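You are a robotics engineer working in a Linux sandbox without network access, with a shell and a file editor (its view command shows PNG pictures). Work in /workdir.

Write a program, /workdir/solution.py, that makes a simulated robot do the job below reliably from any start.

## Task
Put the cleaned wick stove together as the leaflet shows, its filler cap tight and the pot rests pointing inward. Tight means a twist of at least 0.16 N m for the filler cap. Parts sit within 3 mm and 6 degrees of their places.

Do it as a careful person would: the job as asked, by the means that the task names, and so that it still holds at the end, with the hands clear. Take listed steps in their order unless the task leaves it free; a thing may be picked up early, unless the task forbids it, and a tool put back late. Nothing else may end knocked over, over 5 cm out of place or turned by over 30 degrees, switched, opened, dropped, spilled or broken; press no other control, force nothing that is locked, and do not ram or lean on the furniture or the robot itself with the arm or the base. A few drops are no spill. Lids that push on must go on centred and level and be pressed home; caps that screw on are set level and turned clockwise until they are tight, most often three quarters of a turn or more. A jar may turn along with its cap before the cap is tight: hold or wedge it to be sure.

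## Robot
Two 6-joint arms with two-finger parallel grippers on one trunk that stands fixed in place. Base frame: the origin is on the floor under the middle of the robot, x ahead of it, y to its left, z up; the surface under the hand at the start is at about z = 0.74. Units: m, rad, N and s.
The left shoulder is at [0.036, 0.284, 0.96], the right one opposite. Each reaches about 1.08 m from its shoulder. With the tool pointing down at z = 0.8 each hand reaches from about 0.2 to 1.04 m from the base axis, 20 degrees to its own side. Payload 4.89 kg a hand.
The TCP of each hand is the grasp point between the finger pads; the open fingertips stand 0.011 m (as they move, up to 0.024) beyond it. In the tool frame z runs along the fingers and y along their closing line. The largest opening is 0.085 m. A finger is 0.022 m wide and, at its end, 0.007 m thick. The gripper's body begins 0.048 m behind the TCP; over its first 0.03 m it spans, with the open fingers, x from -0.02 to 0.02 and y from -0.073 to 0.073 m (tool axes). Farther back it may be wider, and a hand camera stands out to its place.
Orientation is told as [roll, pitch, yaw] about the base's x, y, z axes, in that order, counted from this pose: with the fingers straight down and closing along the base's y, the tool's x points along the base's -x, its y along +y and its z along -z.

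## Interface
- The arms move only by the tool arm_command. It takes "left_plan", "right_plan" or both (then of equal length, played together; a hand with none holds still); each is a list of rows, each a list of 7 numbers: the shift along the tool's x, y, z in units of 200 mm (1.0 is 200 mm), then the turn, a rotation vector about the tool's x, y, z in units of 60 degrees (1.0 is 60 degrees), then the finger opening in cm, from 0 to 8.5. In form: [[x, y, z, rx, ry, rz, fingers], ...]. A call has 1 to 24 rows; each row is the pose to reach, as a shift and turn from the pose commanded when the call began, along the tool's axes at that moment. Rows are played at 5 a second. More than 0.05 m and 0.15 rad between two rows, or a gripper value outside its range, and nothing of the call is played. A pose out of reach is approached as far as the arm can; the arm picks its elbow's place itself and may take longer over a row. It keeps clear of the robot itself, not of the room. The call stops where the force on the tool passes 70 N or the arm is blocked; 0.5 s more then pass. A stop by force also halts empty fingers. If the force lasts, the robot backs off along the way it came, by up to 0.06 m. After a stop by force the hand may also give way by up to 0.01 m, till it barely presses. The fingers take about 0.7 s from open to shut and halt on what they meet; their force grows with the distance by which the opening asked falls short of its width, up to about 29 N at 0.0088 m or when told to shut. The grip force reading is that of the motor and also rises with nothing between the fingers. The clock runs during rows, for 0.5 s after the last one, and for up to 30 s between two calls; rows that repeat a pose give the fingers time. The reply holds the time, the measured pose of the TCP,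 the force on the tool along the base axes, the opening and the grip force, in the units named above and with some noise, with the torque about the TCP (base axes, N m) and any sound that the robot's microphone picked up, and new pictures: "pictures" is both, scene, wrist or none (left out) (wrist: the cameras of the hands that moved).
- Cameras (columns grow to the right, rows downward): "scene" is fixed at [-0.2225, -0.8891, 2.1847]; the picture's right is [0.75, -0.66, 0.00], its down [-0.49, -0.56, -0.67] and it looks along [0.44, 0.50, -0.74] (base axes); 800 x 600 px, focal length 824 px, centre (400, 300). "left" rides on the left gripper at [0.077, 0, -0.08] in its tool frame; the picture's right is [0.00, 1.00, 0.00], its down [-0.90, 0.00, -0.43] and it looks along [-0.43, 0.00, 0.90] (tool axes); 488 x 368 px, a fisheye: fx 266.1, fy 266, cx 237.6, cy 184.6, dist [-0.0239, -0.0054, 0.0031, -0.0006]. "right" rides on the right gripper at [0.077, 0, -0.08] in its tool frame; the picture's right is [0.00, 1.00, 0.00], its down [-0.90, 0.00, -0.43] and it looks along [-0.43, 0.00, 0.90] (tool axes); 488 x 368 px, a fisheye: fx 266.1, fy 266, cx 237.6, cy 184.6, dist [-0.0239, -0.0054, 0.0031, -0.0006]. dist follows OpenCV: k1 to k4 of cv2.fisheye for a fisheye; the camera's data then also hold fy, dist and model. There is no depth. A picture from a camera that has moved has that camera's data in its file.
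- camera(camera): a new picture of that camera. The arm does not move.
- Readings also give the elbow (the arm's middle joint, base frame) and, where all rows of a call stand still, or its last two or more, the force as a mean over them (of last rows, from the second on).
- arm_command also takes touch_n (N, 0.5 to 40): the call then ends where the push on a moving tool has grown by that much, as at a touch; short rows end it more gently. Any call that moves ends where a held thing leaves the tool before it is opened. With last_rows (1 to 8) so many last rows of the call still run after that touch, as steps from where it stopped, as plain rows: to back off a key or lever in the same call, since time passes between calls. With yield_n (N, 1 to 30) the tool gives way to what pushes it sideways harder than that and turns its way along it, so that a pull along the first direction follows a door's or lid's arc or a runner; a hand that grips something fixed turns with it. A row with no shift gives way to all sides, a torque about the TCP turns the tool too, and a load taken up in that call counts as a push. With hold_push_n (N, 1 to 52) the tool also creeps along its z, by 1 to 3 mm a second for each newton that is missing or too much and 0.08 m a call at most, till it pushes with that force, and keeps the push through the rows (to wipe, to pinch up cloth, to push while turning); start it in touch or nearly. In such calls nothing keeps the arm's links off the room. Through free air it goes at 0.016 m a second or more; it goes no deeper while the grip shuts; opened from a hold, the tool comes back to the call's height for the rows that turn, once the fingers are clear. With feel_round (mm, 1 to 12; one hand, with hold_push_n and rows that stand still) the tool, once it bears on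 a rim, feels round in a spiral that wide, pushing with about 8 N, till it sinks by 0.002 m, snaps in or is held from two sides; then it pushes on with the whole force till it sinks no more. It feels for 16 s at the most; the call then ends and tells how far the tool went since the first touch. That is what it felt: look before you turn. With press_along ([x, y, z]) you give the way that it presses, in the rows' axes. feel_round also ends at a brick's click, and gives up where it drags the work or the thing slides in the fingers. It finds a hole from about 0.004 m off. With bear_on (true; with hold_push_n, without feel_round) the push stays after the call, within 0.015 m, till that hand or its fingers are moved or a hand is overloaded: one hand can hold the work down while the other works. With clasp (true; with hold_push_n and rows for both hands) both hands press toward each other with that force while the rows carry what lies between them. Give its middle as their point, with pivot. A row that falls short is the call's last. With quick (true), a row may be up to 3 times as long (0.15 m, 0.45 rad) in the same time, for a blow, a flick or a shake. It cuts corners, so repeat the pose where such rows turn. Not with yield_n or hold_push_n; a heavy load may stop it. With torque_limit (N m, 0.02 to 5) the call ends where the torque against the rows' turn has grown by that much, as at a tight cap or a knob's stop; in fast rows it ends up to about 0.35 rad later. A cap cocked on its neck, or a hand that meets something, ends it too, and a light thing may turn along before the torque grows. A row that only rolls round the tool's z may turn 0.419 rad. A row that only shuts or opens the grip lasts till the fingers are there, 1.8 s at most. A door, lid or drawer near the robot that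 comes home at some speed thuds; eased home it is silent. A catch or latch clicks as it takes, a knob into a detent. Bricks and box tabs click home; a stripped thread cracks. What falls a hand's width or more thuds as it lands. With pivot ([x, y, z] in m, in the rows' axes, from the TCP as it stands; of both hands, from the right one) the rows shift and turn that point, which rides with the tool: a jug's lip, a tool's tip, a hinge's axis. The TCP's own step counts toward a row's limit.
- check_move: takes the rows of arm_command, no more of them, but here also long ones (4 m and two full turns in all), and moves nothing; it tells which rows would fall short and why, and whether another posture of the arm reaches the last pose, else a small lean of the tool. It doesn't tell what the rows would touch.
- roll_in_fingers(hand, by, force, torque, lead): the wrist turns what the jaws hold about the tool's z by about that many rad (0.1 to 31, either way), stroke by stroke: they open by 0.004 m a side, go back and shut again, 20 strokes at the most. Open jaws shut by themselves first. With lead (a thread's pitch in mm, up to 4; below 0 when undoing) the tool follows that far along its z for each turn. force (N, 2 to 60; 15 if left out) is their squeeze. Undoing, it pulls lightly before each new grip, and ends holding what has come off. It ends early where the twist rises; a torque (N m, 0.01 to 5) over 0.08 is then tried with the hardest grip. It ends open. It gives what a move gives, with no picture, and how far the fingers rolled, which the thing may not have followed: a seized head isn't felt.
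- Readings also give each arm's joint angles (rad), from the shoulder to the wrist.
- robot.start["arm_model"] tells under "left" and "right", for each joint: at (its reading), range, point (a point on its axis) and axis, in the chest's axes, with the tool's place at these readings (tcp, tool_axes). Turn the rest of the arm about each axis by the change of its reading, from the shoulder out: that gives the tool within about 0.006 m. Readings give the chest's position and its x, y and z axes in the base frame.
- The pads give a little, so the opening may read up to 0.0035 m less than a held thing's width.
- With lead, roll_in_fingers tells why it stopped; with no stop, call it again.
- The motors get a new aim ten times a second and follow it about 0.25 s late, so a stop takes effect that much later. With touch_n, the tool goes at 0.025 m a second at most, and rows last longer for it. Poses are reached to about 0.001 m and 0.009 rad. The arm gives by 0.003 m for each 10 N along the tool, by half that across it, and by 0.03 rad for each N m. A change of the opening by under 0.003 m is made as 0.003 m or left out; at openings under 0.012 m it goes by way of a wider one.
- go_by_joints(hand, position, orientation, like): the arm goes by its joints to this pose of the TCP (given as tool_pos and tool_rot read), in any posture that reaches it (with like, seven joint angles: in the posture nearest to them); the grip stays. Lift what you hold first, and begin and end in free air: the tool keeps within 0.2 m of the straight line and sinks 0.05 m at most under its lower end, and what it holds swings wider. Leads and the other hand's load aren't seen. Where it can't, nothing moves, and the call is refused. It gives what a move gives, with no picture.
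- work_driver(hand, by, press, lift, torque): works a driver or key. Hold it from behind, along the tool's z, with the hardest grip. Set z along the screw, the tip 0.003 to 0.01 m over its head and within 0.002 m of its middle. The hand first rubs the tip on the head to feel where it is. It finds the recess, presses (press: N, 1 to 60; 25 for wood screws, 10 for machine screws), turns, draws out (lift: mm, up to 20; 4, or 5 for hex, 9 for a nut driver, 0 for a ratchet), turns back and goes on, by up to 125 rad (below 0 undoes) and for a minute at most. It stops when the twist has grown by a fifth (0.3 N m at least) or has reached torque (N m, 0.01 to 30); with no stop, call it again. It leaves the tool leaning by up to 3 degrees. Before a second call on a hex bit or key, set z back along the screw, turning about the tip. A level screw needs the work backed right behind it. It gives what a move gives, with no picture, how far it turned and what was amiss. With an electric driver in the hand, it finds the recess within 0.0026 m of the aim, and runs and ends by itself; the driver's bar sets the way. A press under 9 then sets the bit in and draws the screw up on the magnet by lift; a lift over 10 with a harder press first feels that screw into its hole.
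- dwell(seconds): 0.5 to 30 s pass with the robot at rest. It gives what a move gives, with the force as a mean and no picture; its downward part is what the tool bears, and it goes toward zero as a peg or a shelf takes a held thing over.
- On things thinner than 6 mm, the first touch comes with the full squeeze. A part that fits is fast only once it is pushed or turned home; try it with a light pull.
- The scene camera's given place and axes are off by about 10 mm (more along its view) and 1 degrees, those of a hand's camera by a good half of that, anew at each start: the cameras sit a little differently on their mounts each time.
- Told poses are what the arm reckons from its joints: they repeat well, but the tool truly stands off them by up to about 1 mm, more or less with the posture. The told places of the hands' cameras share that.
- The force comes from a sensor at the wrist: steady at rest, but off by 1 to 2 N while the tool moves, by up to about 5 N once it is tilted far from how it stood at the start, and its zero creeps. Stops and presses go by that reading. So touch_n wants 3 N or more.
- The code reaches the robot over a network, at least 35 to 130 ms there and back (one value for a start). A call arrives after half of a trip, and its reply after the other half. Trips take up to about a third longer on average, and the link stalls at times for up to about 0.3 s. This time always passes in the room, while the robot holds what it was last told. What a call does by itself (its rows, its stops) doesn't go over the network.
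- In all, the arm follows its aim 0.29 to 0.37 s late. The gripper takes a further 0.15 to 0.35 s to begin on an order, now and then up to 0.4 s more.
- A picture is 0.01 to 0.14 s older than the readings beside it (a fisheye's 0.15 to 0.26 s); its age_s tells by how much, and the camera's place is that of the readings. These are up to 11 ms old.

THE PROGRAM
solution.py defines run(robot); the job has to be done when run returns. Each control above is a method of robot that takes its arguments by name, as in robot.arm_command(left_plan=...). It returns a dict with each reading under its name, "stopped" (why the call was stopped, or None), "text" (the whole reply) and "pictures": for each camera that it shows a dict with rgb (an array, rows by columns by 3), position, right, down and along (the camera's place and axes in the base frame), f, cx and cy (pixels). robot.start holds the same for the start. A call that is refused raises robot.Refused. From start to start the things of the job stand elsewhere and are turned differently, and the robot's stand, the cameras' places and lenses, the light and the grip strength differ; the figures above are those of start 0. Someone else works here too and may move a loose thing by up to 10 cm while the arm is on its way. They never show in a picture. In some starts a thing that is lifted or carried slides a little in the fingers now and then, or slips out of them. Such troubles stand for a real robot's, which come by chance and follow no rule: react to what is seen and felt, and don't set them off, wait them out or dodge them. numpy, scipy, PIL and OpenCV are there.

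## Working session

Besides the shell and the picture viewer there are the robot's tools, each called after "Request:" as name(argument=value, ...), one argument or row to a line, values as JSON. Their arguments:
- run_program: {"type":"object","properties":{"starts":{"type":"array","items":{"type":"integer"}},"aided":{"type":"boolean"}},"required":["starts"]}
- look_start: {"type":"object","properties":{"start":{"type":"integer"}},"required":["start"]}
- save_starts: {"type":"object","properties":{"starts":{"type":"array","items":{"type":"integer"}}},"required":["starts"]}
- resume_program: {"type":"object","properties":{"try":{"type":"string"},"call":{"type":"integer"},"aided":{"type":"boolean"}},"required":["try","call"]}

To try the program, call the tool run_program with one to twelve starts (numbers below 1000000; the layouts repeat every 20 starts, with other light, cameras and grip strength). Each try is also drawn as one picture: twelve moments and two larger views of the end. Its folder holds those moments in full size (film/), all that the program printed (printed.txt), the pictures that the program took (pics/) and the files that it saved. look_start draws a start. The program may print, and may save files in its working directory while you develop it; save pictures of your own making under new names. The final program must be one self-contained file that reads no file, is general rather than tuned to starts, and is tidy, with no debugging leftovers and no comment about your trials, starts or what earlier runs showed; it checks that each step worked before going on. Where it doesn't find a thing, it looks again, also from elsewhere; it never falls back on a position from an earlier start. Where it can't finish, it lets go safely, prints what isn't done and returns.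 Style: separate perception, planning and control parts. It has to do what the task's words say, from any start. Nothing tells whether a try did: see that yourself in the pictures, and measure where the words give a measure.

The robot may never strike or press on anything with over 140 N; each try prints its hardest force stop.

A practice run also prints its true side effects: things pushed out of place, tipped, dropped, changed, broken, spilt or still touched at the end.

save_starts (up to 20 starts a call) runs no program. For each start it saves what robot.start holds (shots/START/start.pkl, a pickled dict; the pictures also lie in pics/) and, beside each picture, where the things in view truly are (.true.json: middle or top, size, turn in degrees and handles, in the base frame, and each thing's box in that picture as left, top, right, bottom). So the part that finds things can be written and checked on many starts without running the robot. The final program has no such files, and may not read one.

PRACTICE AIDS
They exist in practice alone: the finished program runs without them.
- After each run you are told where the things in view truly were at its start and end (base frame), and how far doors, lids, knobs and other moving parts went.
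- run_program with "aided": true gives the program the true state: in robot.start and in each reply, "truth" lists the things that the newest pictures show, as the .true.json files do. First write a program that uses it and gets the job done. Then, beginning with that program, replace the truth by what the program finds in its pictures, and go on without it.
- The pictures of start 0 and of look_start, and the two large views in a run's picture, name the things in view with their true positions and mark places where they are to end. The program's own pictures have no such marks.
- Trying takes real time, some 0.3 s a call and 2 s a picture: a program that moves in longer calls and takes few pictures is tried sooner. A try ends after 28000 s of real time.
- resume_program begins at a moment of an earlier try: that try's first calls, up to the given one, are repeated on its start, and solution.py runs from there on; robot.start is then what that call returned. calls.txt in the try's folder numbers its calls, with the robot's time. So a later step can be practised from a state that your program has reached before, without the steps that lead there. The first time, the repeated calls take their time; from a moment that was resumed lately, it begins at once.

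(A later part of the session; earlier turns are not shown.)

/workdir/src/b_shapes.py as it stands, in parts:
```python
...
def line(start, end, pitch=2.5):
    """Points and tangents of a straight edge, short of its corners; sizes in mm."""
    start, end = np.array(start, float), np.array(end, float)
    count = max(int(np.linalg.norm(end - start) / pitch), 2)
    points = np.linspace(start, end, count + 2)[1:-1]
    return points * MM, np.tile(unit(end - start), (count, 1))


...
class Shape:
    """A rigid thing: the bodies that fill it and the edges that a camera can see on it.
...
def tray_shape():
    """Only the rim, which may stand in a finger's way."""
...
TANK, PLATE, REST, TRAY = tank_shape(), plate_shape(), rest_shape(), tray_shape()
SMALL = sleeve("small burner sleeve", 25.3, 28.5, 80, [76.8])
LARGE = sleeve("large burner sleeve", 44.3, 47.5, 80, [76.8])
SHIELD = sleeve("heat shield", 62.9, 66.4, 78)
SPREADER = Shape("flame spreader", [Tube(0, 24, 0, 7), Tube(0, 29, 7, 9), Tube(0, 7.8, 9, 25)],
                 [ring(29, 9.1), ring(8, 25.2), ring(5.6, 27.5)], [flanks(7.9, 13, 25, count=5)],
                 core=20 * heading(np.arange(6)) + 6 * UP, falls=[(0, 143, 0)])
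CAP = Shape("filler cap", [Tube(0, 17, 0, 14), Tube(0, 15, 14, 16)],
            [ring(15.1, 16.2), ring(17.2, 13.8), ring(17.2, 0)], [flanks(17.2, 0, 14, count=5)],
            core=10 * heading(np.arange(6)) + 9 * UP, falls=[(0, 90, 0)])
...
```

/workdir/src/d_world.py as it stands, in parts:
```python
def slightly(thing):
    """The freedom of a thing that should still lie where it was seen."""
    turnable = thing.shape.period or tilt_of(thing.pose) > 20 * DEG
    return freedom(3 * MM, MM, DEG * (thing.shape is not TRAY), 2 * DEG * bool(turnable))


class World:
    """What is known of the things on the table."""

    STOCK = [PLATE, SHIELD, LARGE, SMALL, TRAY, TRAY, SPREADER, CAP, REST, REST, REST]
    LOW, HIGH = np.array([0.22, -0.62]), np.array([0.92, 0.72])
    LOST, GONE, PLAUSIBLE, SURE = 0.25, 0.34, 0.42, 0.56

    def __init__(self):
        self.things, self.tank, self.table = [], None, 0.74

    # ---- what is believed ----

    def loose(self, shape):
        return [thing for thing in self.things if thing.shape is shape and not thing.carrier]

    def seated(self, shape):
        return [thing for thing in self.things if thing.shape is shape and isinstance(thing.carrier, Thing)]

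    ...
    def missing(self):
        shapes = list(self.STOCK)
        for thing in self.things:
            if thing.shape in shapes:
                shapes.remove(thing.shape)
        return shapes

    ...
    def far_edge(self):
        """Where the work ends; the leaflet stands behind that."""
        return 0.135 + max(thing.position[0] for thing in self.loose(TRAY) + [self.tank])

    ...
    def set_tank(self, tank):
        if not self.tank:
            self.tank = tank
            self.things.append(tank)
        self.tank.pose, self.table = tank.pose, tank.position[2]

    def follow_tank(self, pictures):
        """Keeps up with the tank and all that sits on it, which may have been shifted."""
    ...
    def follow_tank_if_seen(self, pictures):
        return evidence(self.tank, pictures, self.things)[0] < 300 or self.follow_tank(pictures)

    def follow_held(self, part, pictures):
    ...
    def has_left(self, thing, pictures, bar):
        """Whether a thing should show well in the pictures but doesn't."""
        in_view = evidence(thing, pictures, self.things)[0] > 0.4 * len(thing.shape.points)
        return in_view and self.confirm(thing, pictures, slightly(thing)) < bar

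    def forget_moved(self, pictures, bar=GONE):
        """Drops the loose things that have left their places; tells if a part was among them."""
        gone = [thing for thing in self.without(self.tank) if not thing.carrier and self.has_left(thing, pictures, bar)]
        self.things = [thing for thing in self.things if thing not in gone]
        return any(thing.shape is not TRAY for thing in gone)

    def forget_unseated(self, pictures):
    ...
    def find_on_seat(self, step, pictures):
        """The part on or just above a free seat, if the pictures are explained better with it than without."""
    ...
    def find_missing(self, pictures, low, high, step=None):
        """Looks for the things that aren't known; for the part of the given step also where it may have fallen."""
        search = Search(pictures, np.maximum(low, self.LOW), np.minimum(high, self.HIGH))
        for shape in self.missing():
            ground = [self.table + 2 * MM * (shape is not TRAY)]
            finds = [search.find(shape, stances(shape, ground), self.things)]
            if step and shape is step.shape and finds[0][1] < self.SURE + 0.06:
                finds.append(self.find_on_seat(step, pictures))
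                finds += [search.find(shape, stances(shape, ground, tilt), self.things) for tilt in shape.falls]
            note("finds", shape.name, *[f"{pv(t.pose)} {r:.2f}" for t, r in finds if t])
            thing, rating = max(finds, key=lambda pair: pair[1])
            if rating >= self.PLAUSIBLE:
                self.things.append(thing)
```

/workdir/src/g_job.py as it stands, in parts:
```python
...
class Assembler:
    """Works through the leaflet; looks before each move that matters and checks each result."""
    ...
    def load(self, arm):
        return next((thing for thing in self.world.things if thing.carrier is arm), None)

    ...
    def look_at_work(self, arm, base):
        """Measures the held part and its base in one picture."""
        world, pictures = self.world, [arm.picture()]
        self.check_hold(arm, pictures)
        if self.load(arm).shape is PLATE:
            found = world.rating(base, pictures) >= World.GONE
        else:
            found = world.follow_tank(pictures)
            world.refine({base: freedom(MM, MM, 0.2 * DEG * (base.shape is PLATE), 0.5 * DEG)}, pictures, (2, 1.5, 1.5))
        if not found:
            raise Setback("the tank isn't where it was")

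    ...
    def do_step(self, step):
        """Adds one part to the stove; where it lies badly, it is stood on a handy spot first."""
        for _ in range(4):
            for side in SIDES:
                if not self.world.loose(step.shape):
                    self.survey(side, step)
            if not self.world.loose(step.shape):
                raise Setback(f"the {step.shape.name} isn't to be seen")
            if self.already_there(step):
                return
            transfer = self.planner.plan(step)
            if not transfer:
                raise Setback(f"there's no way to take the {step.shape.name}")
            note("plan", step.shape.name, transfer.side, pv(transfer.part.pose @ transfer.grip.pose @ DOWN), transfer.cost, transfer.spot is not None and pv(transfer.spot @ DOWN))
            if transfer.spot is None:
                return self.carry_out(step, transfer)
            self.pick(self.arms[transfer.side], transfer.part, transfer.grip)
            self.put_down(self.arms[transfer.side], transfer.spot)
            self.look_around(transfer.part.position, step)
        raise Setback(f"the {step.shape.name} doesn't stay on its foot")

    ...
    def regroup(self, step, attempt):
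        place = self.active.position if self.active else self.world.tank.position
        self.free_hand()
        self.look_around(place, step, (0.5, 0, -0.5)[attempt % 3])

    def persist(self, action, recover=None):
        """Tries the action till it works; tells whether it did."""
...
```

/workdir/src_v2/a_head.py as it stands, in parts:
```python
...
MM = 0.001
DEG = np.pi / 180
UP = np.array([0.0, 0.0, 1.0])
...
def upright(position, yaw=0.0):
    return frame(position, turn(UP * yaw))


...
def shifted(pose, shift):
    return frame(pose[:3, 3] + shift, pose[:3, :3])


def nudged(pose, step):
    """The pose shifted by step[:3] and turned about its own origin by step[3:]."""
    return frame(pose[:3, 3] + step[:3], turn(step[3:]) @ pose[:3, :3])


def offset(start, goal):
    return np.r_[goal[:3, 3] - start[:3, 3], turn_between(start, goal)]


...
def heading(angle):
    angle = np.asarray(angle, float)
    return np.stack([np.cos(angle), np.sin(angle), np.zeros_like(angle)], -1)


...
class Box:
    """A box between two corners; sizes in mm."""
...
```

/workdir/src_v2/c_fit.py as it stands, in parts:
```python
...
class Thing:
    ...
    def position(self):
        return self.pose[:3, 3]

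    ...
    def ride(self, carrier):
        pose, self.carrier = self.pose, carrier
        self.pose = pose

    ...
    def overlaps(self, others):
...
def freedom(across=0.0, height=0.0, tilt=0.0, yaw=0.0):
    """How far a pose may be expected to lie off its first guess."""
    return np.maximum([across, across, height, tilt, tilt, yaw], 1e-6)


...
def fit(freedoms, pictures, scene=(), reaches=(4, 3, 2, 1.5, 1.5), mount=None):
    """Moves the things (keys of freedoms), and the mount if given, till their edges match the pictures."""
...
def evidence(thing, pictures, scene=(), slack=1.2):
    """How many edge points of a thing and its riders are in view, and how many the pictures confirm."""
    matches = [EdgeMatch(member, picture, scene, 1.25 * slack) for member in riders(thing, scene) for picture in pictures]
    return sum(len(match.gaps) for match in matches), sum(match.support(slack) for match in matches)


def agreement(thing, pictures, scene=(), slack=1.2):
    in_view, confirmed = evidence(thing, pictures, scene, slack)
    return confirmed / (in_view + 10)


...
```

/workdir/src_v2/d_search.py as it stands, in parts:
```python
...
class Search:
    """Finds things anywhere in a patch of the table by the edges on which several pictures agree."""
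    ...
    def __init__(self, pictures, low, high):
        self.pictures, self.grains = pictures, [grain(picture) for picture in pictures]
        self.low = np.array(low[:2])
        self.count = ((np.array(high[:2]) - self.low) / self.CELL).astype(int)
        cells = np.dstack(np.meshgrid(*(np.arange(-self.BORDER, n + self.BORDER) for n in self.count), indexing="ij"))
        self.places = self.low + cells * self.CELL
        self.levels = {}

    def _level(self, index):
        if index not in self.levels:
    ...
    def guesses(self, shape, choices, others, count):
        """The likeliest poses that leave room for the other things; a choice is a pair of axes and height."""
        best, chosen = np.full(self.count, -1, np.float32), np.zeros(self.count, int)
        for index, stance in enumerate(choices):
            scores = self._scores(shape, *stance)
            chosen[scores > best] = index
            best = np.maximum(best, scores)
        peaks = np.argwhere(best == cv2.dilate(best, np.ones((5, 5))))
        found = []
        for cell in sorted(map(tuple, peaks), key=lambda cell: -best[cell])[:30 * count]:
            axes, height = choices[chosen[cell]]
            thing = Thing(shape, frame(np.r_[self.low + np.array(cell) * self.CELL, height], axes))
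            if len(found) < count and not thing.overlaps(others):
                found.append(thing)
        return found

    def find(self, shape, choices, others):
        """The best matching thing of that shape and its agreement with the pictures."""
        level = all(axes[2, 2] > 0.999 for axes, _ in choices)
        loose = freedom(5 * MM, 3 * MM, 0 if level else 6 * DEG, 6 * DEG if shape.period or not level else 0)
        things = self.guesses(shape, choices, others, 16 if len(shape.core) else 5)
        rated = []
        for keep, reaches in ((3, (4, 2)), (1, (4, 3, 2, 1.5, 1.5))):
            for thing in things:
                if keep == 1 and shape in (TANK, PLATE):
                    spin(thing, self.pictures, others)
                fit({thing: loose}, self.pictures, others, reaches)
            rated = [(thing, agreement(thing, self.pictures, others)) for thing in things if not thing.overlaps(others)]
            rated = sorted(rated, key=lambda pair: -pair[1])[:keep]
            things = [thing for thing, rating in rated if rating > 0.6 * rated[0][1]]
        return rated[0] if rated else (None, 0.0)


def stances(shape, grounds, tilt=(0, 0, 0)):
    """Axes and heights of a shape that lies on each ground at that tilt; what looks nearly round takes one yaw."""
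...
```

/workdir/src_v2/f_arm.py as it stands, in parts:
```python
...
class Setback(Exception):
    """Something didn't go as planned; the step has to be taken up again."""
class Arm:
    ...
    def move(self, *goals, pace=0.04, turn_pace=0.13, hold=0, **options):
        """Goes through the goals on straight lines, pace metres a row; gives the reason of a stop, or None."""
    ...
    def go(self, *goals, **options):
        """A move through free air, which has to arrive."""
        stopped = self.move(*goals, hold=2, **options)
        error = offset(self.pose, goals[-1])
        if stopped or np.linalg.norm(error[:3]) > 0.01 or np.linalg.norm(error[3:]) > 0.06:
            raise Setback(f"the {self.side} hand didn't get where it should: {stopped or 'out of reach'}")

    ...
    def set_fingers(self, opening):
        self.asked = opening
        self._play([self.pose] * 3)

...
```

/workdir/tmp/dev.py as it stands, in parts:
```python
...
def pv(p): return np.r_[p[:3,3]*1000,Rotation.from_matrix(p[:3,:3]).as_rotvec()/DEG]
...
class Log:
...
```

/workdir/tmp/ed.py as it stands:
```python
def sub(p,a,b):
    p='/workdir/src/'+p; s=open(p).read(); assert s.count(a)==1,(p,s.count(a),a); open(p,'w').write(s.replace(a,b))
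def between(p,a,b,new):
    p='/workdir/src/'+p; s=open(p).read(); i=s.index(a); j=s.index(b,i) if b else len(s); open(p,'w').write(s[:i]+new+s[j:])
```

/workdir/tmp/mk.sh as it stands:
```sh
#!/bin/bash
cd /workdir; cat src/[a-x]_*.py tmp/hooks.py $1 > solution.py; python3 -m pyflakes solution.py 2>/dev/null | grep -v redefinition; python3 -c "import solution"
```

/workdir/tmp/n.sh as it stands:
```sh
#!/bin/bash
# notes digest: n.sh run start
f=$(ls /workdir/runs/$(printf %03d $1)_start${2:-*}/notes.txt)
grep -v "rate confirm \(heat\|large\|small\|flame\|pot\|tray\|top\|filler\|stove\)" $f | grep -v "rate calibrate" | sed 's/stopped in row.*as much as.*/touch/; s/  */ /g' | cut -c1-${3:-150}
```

```bash
cd /workdir; python3 - <<'E'
exec(open('tmp/ed.py').read())
between('b_shapes.py','def tray_shape','NECK =','''def tray_shape():
    """Only the rim, which may stand in a finger's way."""
    x, y, top = 132.6, 147.6, 13.5
    bodies, edges = [], []
    for side in (-1, 1):
        bodies += [Box((side * (x + 3), -y, 0), (side * (x - 4.5), y, top)),
                   Box((-x, side * (y + 3), 0), (x, side * (y - 4.5), top))]
        edges += [line((side * x, 12 - y, top), (side * x, y - 12, top), 6),
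                  line((12 - x, side * y, top), (x - 12, side * y, top), 6)]
    return Shape("tray", bodies, edges, period=180 * DEG)


''')
E
tmp/n.sh 20 24 | grep -n -A28 "plan top plate" | head -70
cat > tmp/t1.py <<'E'
from dev import *
rng=np.random.default_rng(0)
out={}
for run,ss in ((20,(24,26,21,23,25,29,30,34,19,20)),):
  for s in ss:
    L=Log(run,s)
    for i in range(len(L)):
        if 'look_at_work' in L.L[i]['tag'] and any(t[0]=='top plate' and t[2]=='arm' for t in L.L[i].get('things',[])):
            p=L[i]; tank=p.things[0]
            for t,e in zip(p.things,L.L[i]['things']):
                if e[2]=='base': t.ride(tank)
            r=[agreement(tank,[p],p.things,k) for k in (1.2,2,3)]; n=evidence(tank,[p],p.things)[0]
            P=tank.pose; bad=[]
            for _ in range(8):
                tank.pose=shifted(P,heading(rng.uniform(0,6.3))*rng.uniform(0.015,0.08)); bad.append([agreement(tank,[p],p.things,k) for k in (1.2,2,3)])
            tank.pose=P; fit({tank:freedom(2*MM,MM,0,DEG)},[p],p.things,(4,3,2,1.5))
            print(s,i,n,np.round(r,2),np.round(np.max(bad,0),2),'refit',round(agreement(tank,[p],p.things),2),offset(P,tank.pose)*[1e3,1e3,1e3,57,57,57])
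E
cd tmp; python3 t1.py
```

```text
145: 503.2 r857/38 c250 p55 plan top plate left [589.4 308.8 769.5 0.2 -0.2 -42.4] 0.22 False
146- 511.7 r866/39 c253 p56 rate follow_tank stove tank [591.4 31.8 740.2 -0. 0. 3.1] 0.69
147- 517.6 r876/39 c257 p58 rate follow_tank stove tank [589.7 31.8 740.5 -0. 0. 3. ] 0.66
148- 535.1 r901/39 c265 p60 rate follow_held top plate [640. 367.8 762.6 -0.4 1.2 46.9] 0.64
149- 539.3 r910/39 c267 p61 rate follow_held top plate [588.5 30.2 978.7 0.1 -0.2 2.7] 0.72
150- 539.3 r910/39 c267 p61 rate look_at_work stove tank [589.7 31.8 740.5 -0. 0. 3. ] 0.36
151- 543.0 r918/40 c270 p62 rate follow_held top plate [589.5 31.1 957.6 -0.2 -0.2 2.8] 0.71
152- 543.0 r918/40 c270 p62 rate look_at_work stove tank [589.7 31.8 740.5 -0. 0. 3. ] 0.32
153- 543.0 r918/40 c270 p62 SETBACK the tank isn't where it was
154- 560.3 r952/40 c275 p62 stop left [583.9 288.6 770.5 0.5 -0.2 -30.1] w 38.00 F [ 0.1 -1.5 -1.3] Tz -0.04 touch
155- 578.3 r975/41 c284 p65 rate follow_tank stove tank [592.3 32.4 740.1 -0. 0. 3.1] 0.73
156: 578.3 r976/42 c284 p65 plan top plate left [585.1 426.3 769.2 -0.2 0.3 29.9] 0.06 False
157- 588.6 r987/42 c287 p66 rate follow_tank stove tank [590.7 32.3 740.3 -0. 0. 2.9] 0.72
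158- 612.1 r1025/43 c299 p70 rate follow_held top plate [621.2 357.4 764.8 -0.3 0.2 59.4] 0.72
159- 616.5 r1043/43 c301 p71 rate follow_held top plate [592.3 31. 977.6 1.1 -0.6 3.1] 0.67
160- 616.5 r1043/43 c301 p71 rate look_at_work stove tank [590.8 32.4 740.2 -0. 0. 2.9] 0.63
161- 620.0 r1053/43 c304 p72 rate follow_held top plate [591.1 31.9 957.3 -0.2 -0.1 3.1] 0.67
162- 620.0 r1053/43 c304 p72 rate look_at_work stove tank [590.8 32.4 740.2 -0. 0. 2.9] 0.65
163- 628.1 r1072/43 c309 p72 stop left [626.6 103.2 958.3 -0.7 0.1 -27.1] w 38.00 F [ 0.6 -0.2 -1.1] Tz 0.04 touch
164- 628.1 r1074/43 c310 p73 rate follow_held top plate [590.5 32. 933.9 -0.9 0.3 2.7] 0.64
165- 628.1 r1074/43 c310 p73 rate look_at_work stove tank [590.8 32.4 740.2 -0. 0. 2.9] 0.65
166- 628.1 r1074/43 c310 p73 gap 1.68 1.68
167- 632.5 r1084/44 c313 p74 rate follow_tank stove tank [590.7 32.4 739.7 -0. 0. 2.9] 0.67
168- 632.5 r1084/44 c313 p74 rate check_seated top plate [590.5 32.1 932.7 -0.3 -0.2 2.7] 0.69
169- 632.5 r1084/44 c313 p74 seated top plate [-0.3 -0.3 1. -0.3 -0.2 -0.1] 0.69
170- 632.5 r1084/44 c313 p74 rate check_seated top plate [590.5 32.1 932.7 -0.3 -0.2 2.7] 0.69
171- 632.5 r1085/44 c313 p74 plan pot rest left [700.5 221.5 772.6 0.2 -0.4 -4.5] 0.54 False
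172- 635.8 r1089/44 c315 p75 rate follow_tank stove tank [590. 32.6 739.6 -0. 0. 2.9] 0.71
173- 653.1 r1120/44 c323 p77 rate follow_held pot rest [702.4 222.5 763.4 0.6 -0.2 -4.3] 0.64
174- 657.1 r1129/44 c325 p78 rate follow_held pot rest [629.4 -29.6 981.5 -0. 0. -58.1] 0.63
175- 657.1 r1129/45 c325 p78 rate follow_tank stove tank [591.8 32.6 739.6 -0. 0. 2.9] 0.70
176- 660.8 r1137/45 c328 p79 rate follow_held pot rest [630.6 -29.1 960.4 -0. 0.1 -57.1] 0.61
177- 660.8 r1137/45 c328 p79 rate follow_tank stove tank [591.7 32.5 739.7 -0. 0. 2.9] 0.71
178- 669.3 r1150/45 c333 p79 stop left [631.2 -28.8 963.4 -1.3 -0.4 -56.8] w 14.10 F [0. 0.2 0.5] Tz 0.00 touch
179- 669.3 r1151/45 c334 p80 rate follow_held pot rest [631. -28.7 935.7 0.3 0.1 -57. ] 0.64
180- 669.3 r1151/45 c334 p80 rate follow_tank stove tank [591.7 32.7 739.7 -0. 0. 2.9] 0.68
181- 669.3 r1151/45 c334 p80 gap -0.27 1.04
182- 673.8 r1157/46 c337 p81 rate follow_tank stove tank [591.5 32.6 740. -0. 0. 2.8] 0.70
183- 673.8 r1157/46 c337 p81 rate check_seated pot rest [630.5 -29.1 935.4 0.3 0.9 -57.1] 0.65
184- 673.8 r1157/46 c337 p81 seated pot rest [-0.8 -0.2 0.7 -0.3 1. 0.1] 0.65
24 61 361 [0.36 0.55 0.68] [0.21 0.31 0.38] refit 0.63 [ 1.67  0.32  0.18 -0.    0.    0.16]
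24 71 306 [0.63 0.75 0.82] [0.14 0.21 0.29] refit 0.69 [-0.44 -0.23  0.18 -0.   -0.   -0.02]
24 72 297 [0.65 0.75 0.81] [0.11 0.18 0.24] refit 0.66 [ 0.13  0.02 -0.01 -0.    0.   -0.1 ]
26 61 322 [0.62 0.7  0.75] [0.21 0.3  0.38] refit 0.68 [-0.39  0.1   0.16  0.   -0.    0.08]
26 62 300 [0.58 0.64 0.69] [0.12 0.21 0.29] refit 0.58 [-0.06 -0.19  0.13  0.    0.    0.13]
21 61 307 [0.7  0.75 0.78] [0.09 0.14 0.19] refit 0.7 [ 0.   -0.13  0.1   0.   -0.    0.02]
21 62 289 [0.56 0.62 0.68] [0.18 0.26 0.33] refit 0.56 [-0.08 -0.11  0.    0.   -0.    0.03]
23 67 321 [0.54 0.65 0.71] [0.21 0.3  0.37] refit 0.56 [-0.19  0.1  -0.19  0.   -0.    0.09]
23 68 315 [0.52 0.6  0.66] [0.13 0.21 0.3 ] refit 0.54 [-0.24  0.32 -0.32  0.   -0.    0.14]
25 61 338 [0.67 0.76 0.81] [0.17 0.28 0.37] refit 0.7 [-0.16  0.08 -0.21 -0.   -0.    0.02]
25 62 321 [0.68 0.76 0.79] [0.13 0.19 0.25] refit 0.7 [ 0.25 -0.08  0.03 -0.    0.    0.03]
29 69 298 [0.57 0.64 0.7 ] [0.12 0.18 0.24] refit 0.57 [ 0.11 -0.03  0.07 -0.    0.    0.07]
29 70 277 [0.52 0.61 0.69] [0.2  0.29 0.37] refit 0.55 [ 0.21 -0.32 -0.05  0.    0.    0.09]
30 61 363 [0.69 0.77 0.82] [0.19 0.3  0.4 ] refit 0.7 [-0.04  0.07 -0.15 -0.   -0.   -0.02]
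30 62 336 [0.62 0.72 0.78] [0.14 0.21 0.27] refit 0.69 [ 0.08  0.21 -0.41 -0.    0.    0.05]
34 61 314 [0.64 0.71 0.76] [0.13 0.18 0.23] refit 0.65 [-0.27 -0.35  0.4   0.   -0.    0.06]
34 62 297 [0.59 0.65 0.71] [0.17 0.27 0.35] refit 0.61 [-0.14 -0.25  0.18  0.    0.    0.07]
19 61 316 [0.59 0.65 0.71] [0.08 0.12 0.18] refit 0.59 [-0.09 -0.09  0.19  0.    0.    0.07]
19 62 309 [0.54 0.61 0.66] [0.19 0.27 0.34] refit 0.55 [-0.12 -0.03  0.21 -0.    0.    0.12]
20 61 375 [0.59 0.7  0.78] [0.13 0.19 0.25] refit 0.61 [ 0.09  0.23 -0.08  0.   -0.    0.15]
20 62 357 [0.6  0.71 0.77] [0.17 0.26 0.34] refit 0.61 [-0.    0.05 -0.15  0.   -0.    0.07]
```

```bash
cd /workdir; python3 - <<'E'
exec(open('tmp/ed.py').read())
# search: limit and doubts
sub('d_search.py','''        self.levels = {}

    def _level''','''        self.levels, self.limit, self.doubts = {}, np.inf, []

    def doubt(self, thing):
        """How much less a find counts for lying where such a thing was sought in vain."""
        return 0.07 * sum(other.shape is thing.shape and np.linalg.norm(other.position - thing.position) < 0.02
                          for other in self.doubts)

    def _level''')
sub('d_search.py','''        peaks = np.argwhere(best == cv2.dilate(best, np.ones((5, 5))))
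''','''        peaks = np.argwhere(best == cv2.dilate(best, np.ones((5, 5))))
        peaks = peaks[self.low[0] + peaks[:, 0] * self.CELL < self.limit]
''')
sub('d_search.py','''        loose = freedom(5 * MM, 3 * MM, 0 if level else 6 * DEG, 6 * DEG if shape.period or not level else 0)
''','''        loose = freedom(5 * MM, 3 * MM * (shape is not TRAY), 6 * DEG * (not level),
                        6 * DEG * bool(shape.period or not level))
''')
sub('d_search.py','''            rated = [(thing, agreement(thing, self.pictures, others)) for thing in things if not thing.overlaps(others)]
''','''            rated = [(thing, agreement(thing, self.pictures, others) - self.doubt(thing))
                     for thing in things if not thing.overlaps(others)]
''')
sub('d_world.py','''    return freedom(3 * MM, MM, DEG * (thing.shape is not TRAY), 2 * DEG * bool(turnable))''',
'''    if thing.shape is TRAY:
        return freedom(3 * MM, 0, 0, 2 * DEG)
    return freedom(3 * MM, MM, DEG, 2 * DEG * bool(turnable))''')
sub('d_world.py','''        self.things, self.tank, self.table = [], None, 0.74
''','''        self.things, self.doubts, self.tank, self.table = [], [], None, 0.74
''')
sub('d_world.py','''        return 0.135 + max(thing.position[0] for thing in self.loose(TRAY) + [self.tank])''',
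'''        return 0.135 + max(thing.position[0] for thing in self.loose(TRAY) or [self.tank])''')
sub('d_world.py','''        return evidence(self.tank, pictures, self.things)[0] < 300 or self.follow_tank(pictures)
''','''        """A passing glimpse only tells of larger shifts."""
        start = self.tank.pose
        found = evidence(self.tank, pictures, self.things)[0] < 300 or self.follow_tank(pictures)
        if np.linalg.norm(offset(start, self.tank.pose) * [1, 1, 1, 0, 0, 0.1]) < 4 * MM:
            self.tank.pose = start
        return found
''')
sub('d_world.py','''        self.things = [thing for thing in self.things if thing not in gone]
        return any''','''        self.forget(gone)
        return any''')
sub('d_world.py','''    def forget_moved(self''','''    def forget(self, things):
        self.things = [thing for thing in self.things if thing not in things]
        self.doubts += things

    def forget_moved(self''')
sub('d_world.py','''        self.things = [thing for thing in self.things
                       if not (thing.carrier and self.has_left(thing, pictures, self.LOST))]
''','''        self.forget([thing for thing in self.things if thing.carrier and self.has_left(thing, pictures, self.LOST)])
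''')
between('d_world.py','''        search = Search(pictures, np.maximum(low''',None,'''        search = Search(pictures, np.maximum(low, self.LOW), np.minimum(high, self.HIGH))
        search.doubts = self.doubts
        for shape in self.missing():
            search.limit = self.far_edge + 0.04
            ground = [self.table + 2 * MM * (shape is not TRAY)]
            finds = [search.find(shape, stances(shape, ground), self.things)]
            if step and shape is step.shape and finds[0][1] < self.SURE + 0.06:
                fallen = [search.find(shape, stances(shape, ground, tilt), self.things) for tilt in shape.falls]
                finds += [(thing, rating - 0.03) for thing, rating in fallen] + [self.find_on_seat(step, pictures)]
            note("finds", shape.name, *[f"{pv(t.pose)} {r:.2f}" for t, r in finds if t])
            thing, rating = max(finds, key=lambda pair: pair[1])
            if rating >= (self.SURE if shape is TRAY else self.PLAUSIBLE):
                self.things.append(thing)


''')
sub('d_world.py','STOCK = [PLATE, SHIELD, LARGE, SMALL, TRAY, TRAY, SPREADER','STOCK = [PLATE, SHIELD, LARGE, SMALL, TRAY, TRAY, SPREADER')
sub('g_job.py','''            found = world.rating(base, pictures) >= World.GONE
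''','''            found = world.rating(base, pictures) >= World.PLAUSIBLE + 0.05 or world.follow_tank(pictures)
''')
sub('g_job.py','''            if not transfer:
                raise''','''            if not transfer:
                self.world.forget(self.world.loose(step.shape))
                raise''')
E
cat > tmp/t1.py <<'E'
from dev import *
import json,time
def truth(s):
    T=json.load(open(glob.glob(f'/workdir/shots/{s%20}/pics/*scene*.true.json')[0]))['things']
    return [upright([t['centre'][0],t['centre'][1],0.74],(t['yaw']+90)*DEG) for t in T if 'tray' in t['name']]
def note(*a): pass
import dev; dev.note=note
for run,s in [(20,s) for s in (27,29,25,26,35,20)]+[(19,13),(19,14)]:
    L=Log(run,s); idx=[i for i in range(len(L)) if 'survey' in L.L[i]['tag']][:8]
    W=World(); W.set_tank(L[idx[3]].things[0]); out=[]
    dev.note=lambda *a: out.append(a[1][:6]+' '+a[-1][-4:])
    for sign,ii in ((1,idx[:4]),(-1,idx[4:])):
        P=[L[i] for i in ii]; W.set_tank(L[ii[-1]].things[0]); e=np.sort([W.tank.position[1]-sign*0.12,sign]); W.find_missing(P,(0,e[0]),(1,e[1])); out.append('|')
    print(s,[min(np.linalg.norm(t.position-q[:3,3]) for q in truth(s)).round(4) for t in W.loose(TRAY)],', '.join(out))
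E
cd tmp; time python3 t1.py
```

```text
27 [np.float64(0.0004), np.float64(0.0014)] top pl 0.77, heat s 0.24, large  0.14, small  0.19, tray 0.76, tray 0.36, flame  0.25, filler 0.27, pot re 0.72, pot re 0.71, pot re 0.68, |, heat s 0.55, large  0.57, small  0.54, tray 0.66, flame  0.60, filler 0.57, |
29 [np.float64(0.0012), np.float64(0.0015)] top pl 0.68, heat s 0.29, large  0.13, small  0.23, tray 0.69, tray 0.27, flame  0.21, filler 0.22, pot re 0.63, pot re 0.63, pot re 0.62, |, heat s 0.60, large  0.68, small  0.68, tray 0.73, flame  0.58, filler 0.65, |
25 [np.float64(0.0011), np.float64(0.0021)] top pl 0.68, heat s 0.31, large  0.16, small  0.24, tray 0.73, tray 0.27, flame  0.26, filler 0.29, pot re 0.68, pot re 0.65, pot re 0.63, |, heat s 0.65, large  0.70, small  0.72, tray 0.81, flame  0.58, filler 0.73, |
26 [np.float64(0.0004), np.float64(0.0016)] top pl 0.73, heat s 0.21, large  0.13, small  0.17, tray 0.75, tray 0.36, flame  0.28, filler 0.24, pot re 0.70, pot re 0.70, pot re 0.69, |, heat s 0.64, large  0.72, small  0.71, tray 0.81, flame  0.60, filler 0.70, |
35 [np.float64(0.0013), np.float64(0.0032)] top pl 0.61, heat s 0.32, large  0.15, small  0.19, tray 0.66, tray 0.30, flame  0.21, filler 0.31, pot re 0.58, pot re 0.56, pot re 0.55, |, heat s 0.63, large  0.64, small  0.65, tray 0.72, flame  0.58, filler 0.68, |
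20 [np.float64(0.0013), np.float64(0.0018)] top pl 0.65, heat s 0.37, large  0.11, small  0.19, tray 0.67, tray 0.25, flame  0.21, filler 0.22, pot re 0.63, pot re 0.61, pot re 0.58, |, heat s 0.65, large  0.75, small  0.69, tray 0.76, flame  0.59, filler 0.71, |
13 [np.float64(0.0012), np.float64(0.0016)] top pl 0.63, heat s 0.33, large  0.16, small  0.27, tray 0.67, tray 0.28, flame  0.21, filler 0.22, pot re 0.60, pot re 0.57, pot re 0.57, |, heat s 0.65, large  0.69, small  0.69, tray 0.74, flame  0.58, filler 0.74, |
14 [np.float64(0.0015), np.float64(0.0016)] top pl 0.65, heat s 0.27, large  0.13, small  0.18, tray 0.67, tray 0.25, flame  0.23, filler 0.21, pot re 0.62, pot re 0.62, pot re 0.61, |, heat s 0.71, large  0.78, small  0.79, tray 0.83, flame  0.74, filler 0.71, |
real	1m43.434s
user	1m41.683s
sys	0m1.208s
```

```bash
cd /workdir; python3 - <<'E'
exec(open('tmp/ed.py').read())
sub('d_world.py','''            if rating >= (self.SURE if shape is TRAY else self.PLAUSIBLE):''','''            if rating >= self.PLAUSIBLE + 0.08 * (shape is TRAY):''')
E
cat > tmp/x_drop.py <<'E'


# ---- experiment: deliberate releases ----
RNG=None; TODO=[]
_pick=Assembler.pick
def _xpick(self,arm,part,grip):
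    global RNG
    if RNG is None:
        RNG=np.random.default_rng(int(self.world.tank.position[0]*1e9)%100000); TODO.extend(DROPS)
    _pick(self,arm,part,grip)
    if part.shape in TODO:
        TODO.remove(part.shape)
        h=RNG.uniform(0.02,0.10); a=RNG.uniform(0,2*np.pi); t=RNG.choice(TILTS)*DEG
        if part.shape is PLATE: t*=0.3
        if part.shape in (SMALL,LARGE,SHIELD): h+=0.04
        arm.go(shifted(arm.pose,UP*h)); P=arm.pose
        arm.move(nudged(P,np.r_[0,0,0,heading(a)*t]),hold=2,touch_n=5)
        note('DROP',part.shape.name,'h',h+0.02,'tilt',t/DEG)
        arm.asked=grip.opening
        try: arm.move(hold=4)
        except Setback: pass
        arm.move(shifted(P,UP*0.05),hold=1); arm.set_fingers(0)
        raise Setback('injected drop')
Assembler.pick=_xpick
def _wt(self,steps):
    for step in steps:
        self.planner.misses=[]
        if step.base is PLATE and not self.world.seated(PLATE): break
        ok=self.persist(lambda: self.do_step(step), lambda attempt: self.regroup(step, attempt))
        note('RESULT',step.shape.name,ok)
        if not ok: self.persist(self.free_hand)
    return False
Assembler.work_through=_wt
_ts=Assembler.take_stock
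def _xts(self,pictures,low,high,step):
    if step:
        T={}
        for e in LOG[-len(pictures):]:
            tr=e.get('truth') or []
            for t in (tr.get('things',[]) if isinstance(tr,dict) else tr):
                if t.get('name')==step.shape.name: T[str(t['centre'])]=f"{t['centre']} tilt {t.get('tilt')} yaw {t.get('yaw')}"
        note('TRUTH',step.shape.name,'; '.join(T.values()))
    _ts(self,pictures,low,high,step)
Assembler.take_stock=_xts
Assembler.ATTEMPTS=5
DROPS=[CAP,SMALL,LARGE,SPREADER,SHIELD,PLATE,REST,REST]; TILTS=[0,25,40]
E
tmp/mk.sh tmp/x_drop.py
```

```text
(no output)
```

Request:
run_program(
  starts=[40,41,42,43,44,45,46,47],
  aided=true,
)

```text
start 40: the program ran to its end; ended at 1072 s after 526 calls; force stops 0; side effects: none; picture: runs/021_start40/film.png
truly, at the start (base frame, m): stove tank middle [0.611, -0.013, 0.842], turned -90.0 degrees; small burner sleeve middle [0.533, -0.22, 0.784], turned -180.0 degrees; large burner sleeve middle [0.665, -0.238, 0.784], turned -180.0 degrees; flame spreader middle [0.394, -0.27, 0.753], turned -114.0 degrees; heat shield middle [0.66, -0.382, 0.783], turned -180.0 degrees; top plate middle [0.615, 0.329, 0.752], turned -80.0 degrees; pot rest middle [0.533, 0.185, 0.757], turned 2.0 degrees; pot rest middle [0.615, 0.188, 0.757], turned 2.0 degrees; pot rest middle [0.697, 0.191, 0.757], turned 2.0 degrees; filler cap middle [0.525, -0.425, 0.752], turned 180.0 degrees; orange tray middle [0.615, -0.32, 0.747], turned -90.0 degrees; brown tray middle [0.614, 0.296, 0.747], turned -88.0 degrees; stove leaflet middle [0.913, 0.282, 0.873], turned -93.0 degrees
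truly, at the end (base frame, m): stove tank middle [0.611, -0.013, 0.842], turned -90.0 degrees; small burner sleeve middle [0.611, -0.012, 0.89], turned 167.0 degrees; large burner sleeve middle [0.611, -0.012, 0.89], turned 128.0 degrees; flame spreader middle [0.612, -0.012, 0.936], turned -115.0 degrees; heat shield middle [0.611, -0.013, 0.889], turned -169.0 degrees; top plate middle [0.606, -0.022, 0.94], turned 150.0 degrees; pot rest middle [0.642, 0.041, 0.948], turned 59.0 degrees; pot rest middle [0.643, -0.066, 0.948], turned -60.0 degrees; pot rest middle [0.55, -0.013, 0.948], turned -179.0 degrees; filler cap middle [0.51, -0.013, 0.82], turned -129.0 degrees
Setback: injected drop.
Setback: injected drop.
Setback: injected drop.
Setback: injected drop.
Setback: injected drop.
Setback: injected drop.
Setback: injected drop.
Setback: injected drop.
The stove is put together.

start 41: the program ran to its end; ended at 1304 s after 625 calls; force stops 0; side effects: none; picture: runs/021_start41/film.png
truly, at the start (base frame, m): stove tank middle [0.678, 0.176, 0.842], turned -89.0 degrees; small burner sleeve middle [0.583, -0.02, 0.784], turned 180.0 degrees; large burner sleeve middle [0.715, -0.038, 0.784], turned 180.0 degrees; flame spreader middle [0.469, -0.062, 0.753], turned -87.0 degrees; heat shield middle [0.71, -0.182, 0.783], turned 180.0 degrees; top plate middle [0.67, 0.525, 0.752], turned -86.0 degrees; pot rest middle [0.574, 0.389, 0.757], turned -4.0 degrees; pot rest middle [0.656, 0.384, 0.757], turned -4.0 degrees; pot rest middle [0.738, 0.378, 0.757], turned -4.0 degrees; filler cap middle [0.59, -0.204, 0.752], turned -163.0 degrees; orange tray middle [0.665, -0.12, 0.747], turned -90.0 degrees; brown tray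 middle [0.665, 0.492, 0.747], turned -94.0 degrees
truly, at the end (base frame, m): stove tank middle [0.679, 0.175, 0.842], turned -89.0 degrees; small burner sleeve middle [0.679, 0.175, 0.89], turned 132.0 degrees; large burner sleeve middle [0.679, 0.177, 0.89], turned 175.0 degrees; flame spreader middle [0.68, 0.175, 0.936], turned -54.0 degrees; heat shield middle [0.678, 0.176, 0.889], turned 143.0 degrees; top plate middle [0.69, 0.175, 0.94], turned -88.0 degrees; pot rest middle [0.709, 0.23, 0.948], turned 61.0 degrees; pot rest middle [0.712, 0.122, 0.948], turned -58.0 degrees; pot rest middle [0.758, 0.434, 0.751], turned -70.0 degrees; filler cap middle [0.578, 0.173, 0.82], turned 175.0 degrees
Setback: injected drop.
Setback: injected drop.
Setback: the right hand didn't get where it should: out of reach.
Setback: injected drop.
Setback: injected drop.
Setback: injected drop.
Setback: injected drop.
Setback: the part slipped out of the fingers.
Setback: injected drop.
Setback: injected drop.
Setback: there's no way to take the pot rest.
Setback: the fingers didn't get the pot rest.
Setback: the part slipped out of the fingers.
Setback: something has been moved.
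Setback: there's no way to take the pot rest.
Not done: pot rest

start 42: the program ran to its end; ended at 1147 s after 560 calls; force stops 0; side effects: stove outer was dropped, not set down; stove inner was dropped, not set down; stove drum was dropped, not set down; picture: runs/021_start42/film.png
truly, at the start (base frame, m): stove tank middle [0.654, 0.086, 0.842], turned -95.0 degrees; small burner sleeve middle [0.583, -0.12, 0.784], turned 180.0 degrees; large burner sleeve middle [0.715, -0.138, 0.784], turned 180.0 degrees; flame spreader middle [0.466, -0.178, 0.753], turned -94.0 degrees; heat shield middle [0.71, -0.282, 0.783], turned 180.0 degrees; top plate middle [0.667, 0.423, 0.752], turned -82.0 degrees; pot rest middle [0.581, 0.282, 0.757], turned 0.0 degrees; pot rest middle [0.663, 0.282, 0.757], turned 0.0 degrees; pot rest middle [0.745, 0.282, 0.757], turned 0.0 degrees; filler cap middle [0.602, -0.331, 0.752], turned -165.0 degrees; orange tray middle [0.665, -0.22, 0.747], turned -90.0 degrees; brown tray middle [0.665, 0.39, 0.747], turned -90.0 degrees; stove leaflet middle [0.925, 0.37, 0.873], turned -93.0 degrees
truly, at the end (base frame, m): stove tank middle [0.654, 0.086, 0.842], turned -95.0 degrees; small burner sleeve middle [0.655, 0.087, 0.89], turned -149.0 degrees; large burner sleeve middle [0.655, 0.087, 0.89], turned 139.0 degrees; flame spreader middle [0.655, 0.086, 0.936], turned -83.0 degrees; heat shield middle [0.654, 0.087, 0.889], turned -142.0 degrees; top plate middle [0.664, 0.085, 0.94], turned -95.0 degrees; pot rest middle [0.68, 0.03, 0.948], turned -65.0 degrees; pot rest middle [0.689, 0.137, 0.948], turned 55.0 degrees; pot rest middle [0.761, 0.268, 0.751], turned -25.0 degrees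; filler cap middle [0.554, 0.095, 0.82], turned 136.0 degrees
Setback: injected drop.
Setback: injected drop.
Setback: injected drop.
Setback: something has been moved.
Setback: the large burner sleeve slid in the fingers.
Setback: injected drop.
Setback: injected drop.
Setback: injected drop.
Setback: the part slipped out of the fingers.
Setback: the part slipped out of the fingers.
Setback: the pot rest isn't where it was.
Setback: the left hand didn't get where it should: stopped in row 5 (left hand): the arm was blocked (forearm on something outside); the commanded pose is now the measured one.
Setback: the left hand didn't get where it should: stopped in row 4 (left hand): the arm was blocked (forearm on something outside); the commanded pose is now the measured one.
Setback: the left hand didn't get where it should: stopped in row 4 (left hand): the arm was blocked (forearm on something outside); the commanded pose is now the measured one.
Setback: the left hand didn't get where it should: stopped in row 4 (left hand): the arm was blocked; the commanded pose is now the measured one.
Not done: pot rest

start 43: the program ran to its end; ended at 1097 s after 530 calls; force stops 0; side effects: none; picture: runs/021_start43/film.png
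truly, at the start (base frame, m): stove tank middle [0.612, 0.088, 0.842], turned -88.0 degrees; small burner sleeve middle [0.533, -0.12, 0.784], turned -180.0 degrees; large burner sleeve middle [0.665, -0.138, 0.784], turned -180.0 degrees; flame spreader middle [0.354, -0.147, 0.753], turned 68.0 degrees; heat shield middle [0.66, -0.282, 0.783], turned -180.0 degrees; top plate middle [0.622, 0.421, 0.752], turned -83.0 degrees; pot rest middle [0.533, 0.281, 0.757], turned -1.0 degrees; pot rest middle [0.615, 0.279, 0.757], turned -1.0 degrees; pot rest middle [0.697, 0.278, 0.757], turned -1.0 degrees; filler cap middle [0.525, -0.325, 0.752], turned 180.0 degrees; brown tray middle [0.619, 0.387, 0.747], turned -91.0 degrees; stove leaflet middle [0.901, 0.339, 0.873], turned -85.0 degrees; orange tray middle [0.615, -0.22, 0.747], turned -90.0 degrees
truly, at the end (base frame, m): stove tank middle [0.612, 0.088, 0.842], turned -88.0 degrees; small burner sleeve middle [0.613, 0.089, 0.89], turned -153.0 degrees; large burner sleeve middle [0.613, 0.09, 0.89], turned 138.0 degrees; flame spreader middle [0.614, 0.088, 0.936], turned 115.0 degrees; heat shield middle [0.613, 0.089, 0.889], turned -178.0 degrees; top plate middle [0.624, 0.088, 0.94], turned -88.0 degrees; pot rest middle [0.552, 0.086, 0.948], turned -178.0 degrees; pot rest middle [0.643, 0.143, 0.948], turned 61.0 degrees; pot rest middle [0.646, 0.036, 0.948], turned -58.0 degrees; filler cap middle [0.511, 0.085, 0.82], turned 115.0 degrees
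Setback: injected drop.
Setback: injected drop.
Setback: injected drop.
Setback: injected drop.
Setback: injected drop.
Setback: injected drop.
Setback: injected drop.
Setback: injected drop.
The stove is put together.

start 44: the program ran to its end; ended at 1261 s after 600 calls; force stops 0; side effects: none; picture: runs/021_start44/film.png
truly, at the start (base frame, m): stove tank middle [0.592, 0.033, 0.842], turned -87.0 degrees; small burner sleeve middle [0.533, -0.17, 0.784], turned 180.0 degrees; large burner sleeve middle [0.665, -0.188, 0.784], turned 180.0 degrees; flame spreader middle [0.359, -0.217, 0.753], turned 178.0 degrees; heat shield middle [0.663, -0.341, 0.783], turned -62.0 degrees; top plate middle [0.631, 0.371, 0.752], turned 77.0 degrees; pot rest middle [0.535, 0.234, 0.757], turned -179.0 degrees; pot rest middle [0.609, 0.229, 0.757], turned -4.0 degrees; pot rest middle [0.691, 0.224, 0.757], turned -4.0 degrees; filler cap middle [0.545, -0.356, 0.752], turned -13.0 degrees; orange tray middle [0.615, -0.27, 0.747], turned -90.0 degrees; brown tray middle [0.618, 0.337, 0.747], turned -94.0 degrees; stove leaflet middle [0.89, 0.352, 0.873], turned -89.0 degrees
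truly, at the end (base frame, m): stove tank middle [0.591, 0.033, 0.842], turned -87.0 degrees; small burner sleeve middle [0.592, 0.033, 0.89], turned 150.0 degrees; large burner sleeve middle [0.592, 0.033, 0.89], turned 147.0 degrees; flame spreader middle [0.592, 0.033, 0.936], turned 167.0 degrees; heat shield middle [0.59, -0.429, 0.792], turned -51.0 degrees; top plate middle [0.586, 0.042, 0.94], turned 33.0 degrees; pot rest middle [0.529, 0.029, 0.948], turned -177.0 degrees; pot rest middle [0.625, -0.018, 0.948], turned -57.0 degrees; pot rest middle [0.619, 0.088, 0.948], turned 63.0 degrees; filler cap middle [0.491, 0.026, 0.82], turned -30.0 degrees
Setback: injected drop.
Setback: injected drop.
Setback: injected drop.
Setback: injected drop.
Setback: injected drop.
Setback: something has been moved.
Setback: the heat shield isn't to be seen.
Setback: the heat shield isn't to be seen.
Setback: the heat shield isn't to be seen.
Setback: injected drop.
Setback: injected drop.
Setback: injected drop.
Not done: heat shield

start 45: the program ran to its end; ended at 1251 s after 601 calls; force stops 0; side effects: none; picture: runs/021_start45/film.png
truly, at the start (base frame, m): stove tank middle [0.672, 0.035, 0.842], turned -88.0 degrees; small burner sleeve middle [0.583, -0.166, 0.784], turned -179.0 degrees; large burner sleeve middle [0.716, -0.183, 0.784], turned -179.0 degrees; flame spreader middle [0.484, -0.179, 0.753], turned 79.0 degrees; heat shield middle [0.712, -0.327, 0.783], turned -179.0 degrees; top plate middle [0.667, 0.373, 0.752], turned -82.0 degrees; pot rest middle [0.581, 0.232, 0.757], turned 0.0 degrees; pot rest middle [0.663, 0.232, 0.757], turned 0.0 degrees; pot rest middle [0.745, 0.232, 0.757], turned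 0.0 degrees; filler cap middle [0.577, -0.371, 0.752], turned -179.0 degrees; brown tray middle [0.665, 0.34, 0.747], turned -90.0 degrees; orange tray middle [0.666, -0.265, 0.747], turned -89.0 degrees
truly, at the end (base frame, m): stove tank middle [0.672, 0.034, 0.842], turned -88.0 degrees; small burner sleeve middle [0.672, 0.035, 0.89], turned 173.0 degrees; large burner sleeve middle [0.693, -0.341, 0.792], turned 51.0 degrees; flame spreader middle [0.672, 0.035, 0.936], turned 93.0 degrees; heat shield middle [0.588, -0.276, 0.809], turned -43.0 degrees; top plate middle [0.667, 0.026, 0.94], turned 152.0 degrees; pot rest middle [0.701, 0.09, 0.948], turned 62.0 degrees; pot rest middle [0.61, 0.032, 0.948], turned -179.0 degrees; pot rest middle [0.704, -0.018, 0.948], turned -59.0 degrees; filler cap middle [0.571, 0.032, 0.82], turned 140.0 degrees
Setback: injected drop.
Setback: injected drop.
Setback: injected drop.
Setback: something has been moved.
Setback: there's no way to take the large burner sleeve.
Setback: there's no way to take the large burner sleeve.
Setback: there's no way to take the large burner sleeve.
Setback: injected drop.
Setback: injected drop.
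Setback: something is in the way to the heat shield.
Setback: something is in the way to the heat shield.
Setback: something is in the way to the heat shield.
Setback: something is in the way to the heat shield.
Setback: injected drop.
Setback: injected drop.
Setback: injected drop.
Not done: large burner sleeve, heat shield

start 46: the program ran to its end; ended at 1242 s after 604 calls; force stops 0; side effects: stove outer was dropped, not set down; stove drum was dropped, not set down; stove rest0 was dropped, not set down; stove inner was dropped, not set down; picture: runs/021_start46/film.png
truly, at the start (base frame, m): stove tank middle [0.593, 0.09, 0.842], turned -86.0 degrees; small burner sleeve middle [0.533, -0.12, 0.784], turned 180.0 degrees; large burner sleeve middle [0.665, -0.138, 0.784], turned 180.0 degrees; flame spreader middle [0.376, -0.194, 0.753], turned 93.0 degrees; heat shield middle [0.66, -0.282, 0.783], turned 180.0 degrees; top plate middle [0.617, 0.423, 0.752], turned -82.0 degrees; pot rest middle [0.531, 0.282, 0.757], turned 0.0 degrees; pot rest middle [0.613, 0.282, 0.757], turned 0.0 degrees; pot rest middle [0.695, 0.282, 0.757], turned 0.0 degrees; filler cap middle [0.556, -0.3, 0.752], turned 94.0 degrees; orange tray middle [0.615, -0.22, 0.747], turned -90.0 degrees; brown tray middle [0.615, 0.39, 0.747], turned -90.0 degrees
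truly, at the end (base frame, m): stove tank middle [0.592, 0.091, 0.842], turned -87.0 degrees; small burner sleeve middle [0.592, 0.09, 0.89], turned -144.0 degrees; large burner sleeve middle [0.592, 0.092, 0.89], turned -61.0 degrees; flame spreader middle [0.593, 0.09, 0.936], turned 146.0 degrees; heat shield middle [0.592, 0.091, 0.889], turned -146.0 degrees; top plate middle [0.602, 0.091, 0.94], turned -87.0 degrees; pot rest middle [0.53, 0.087, 0.948], turned -177.0 degrees; pot rest middle [0.625, 0.04, 0.948], turned -56.0 degrees; pot rest middle [0.619, 0.146, 0.948], turned 63.0 degrees; filler cap middle [0.491, 0.085, 0.82], turned 110.0 degrees
Setback: injected drop.
Setback: injected drop.
Setback: injected drop.
Setback: injected drop.
Setback: injected drop.
Setback: injected drop.
Setback: injected drop.
Setback: injected drop.
Setback: the left hand didn't get where it should: stopped in row 16 (left hand): the arm was blocked (forearm on something outside); the commanded pose is now the measured one.
Setback: the part slipped out of the fingers.
The stove is put together.

start 47: the program ran to its end; ended at 1083 s after 559 calls; force stops 0; side effects: none; picture: runs/021_start47/film.png
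truly, at the start (base frame, m): stove tank middle [0.619, 0.068, 0.842], turned -90.0 degrees; small burner sleeve middle [0.533, -0.12, 0.784], turned 180.0 degrees; large burner sleeve middle [0.7, -0.143, 0.784], turned -98.0 degrees; flame spreader middle [0.539, -0.194, 0.757], turned 93.0 degrees; heat shield middle [0.66, -0.282, 0.783], turned 180.0 degrees; top plate middle [0.627, 0.417, 0.752], turned -85.0 degrees; pot rest middle [0.532, 0.281, 0.757], turned -3.0 degrees; pot rest middle [0.614, 0.276, 0.757], turned -3.0 degrees; pot rest middle [0.696, 0.271, 0.757], turned -3.0 degrees; filler cap middle [0.547, -0.342, 0.752], turned 107.0 degrees; orange tray middle [0.615, -0.22, 0.747], turned -90.0 degrees; brown tray middle [0.622, 0.383, 0.747], turned -93.0 degrees; stove leaflet middle [0.907, 0.428, 0.873], turned -89.0 degrees
truly, at the end (base frame, m): stove tank middle [0.618, 0.069, 0.842], turned -90.0 degrees; small burner sleeve middle [0.618, 0.07, 0.89], turned 177.0 degrees; large burner sleeve middle [0.618, 0.07, 0.89], turned -167.0 degrees; flame spreader middle [0.619, 0.07, 0.936], turned 96.0 degrees; heat shield middle [0.617, 0.07, 0.889], turned -170.0 degrees; top plate middle [0.628, 0.069, 0.94], turned -90.0 degrees; pot rest middle [0.649, 0.014, 0.948], turned -60.0 degrees; pot rest middle [0.649, 0.121, 0.948], turned 59.0 degrees; pot rest middle [0.557, 0.069, 0.948], turned 179.0 degrees; filler cap middle [0.517, 0.07, 0.82], turned 42.0 degrees
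Setback: injected drop.
Setback: injected drop.
Setback: the large burner sleeve isn't where it was.
Setback: injected drop.
Setback: injected drop.
Setback: injected drop.
Setback: injected drop.
Setback: injected drop.
Setback: injected drop.
Setback: the pot rest slid in the fingers.
The stove is put together.
```

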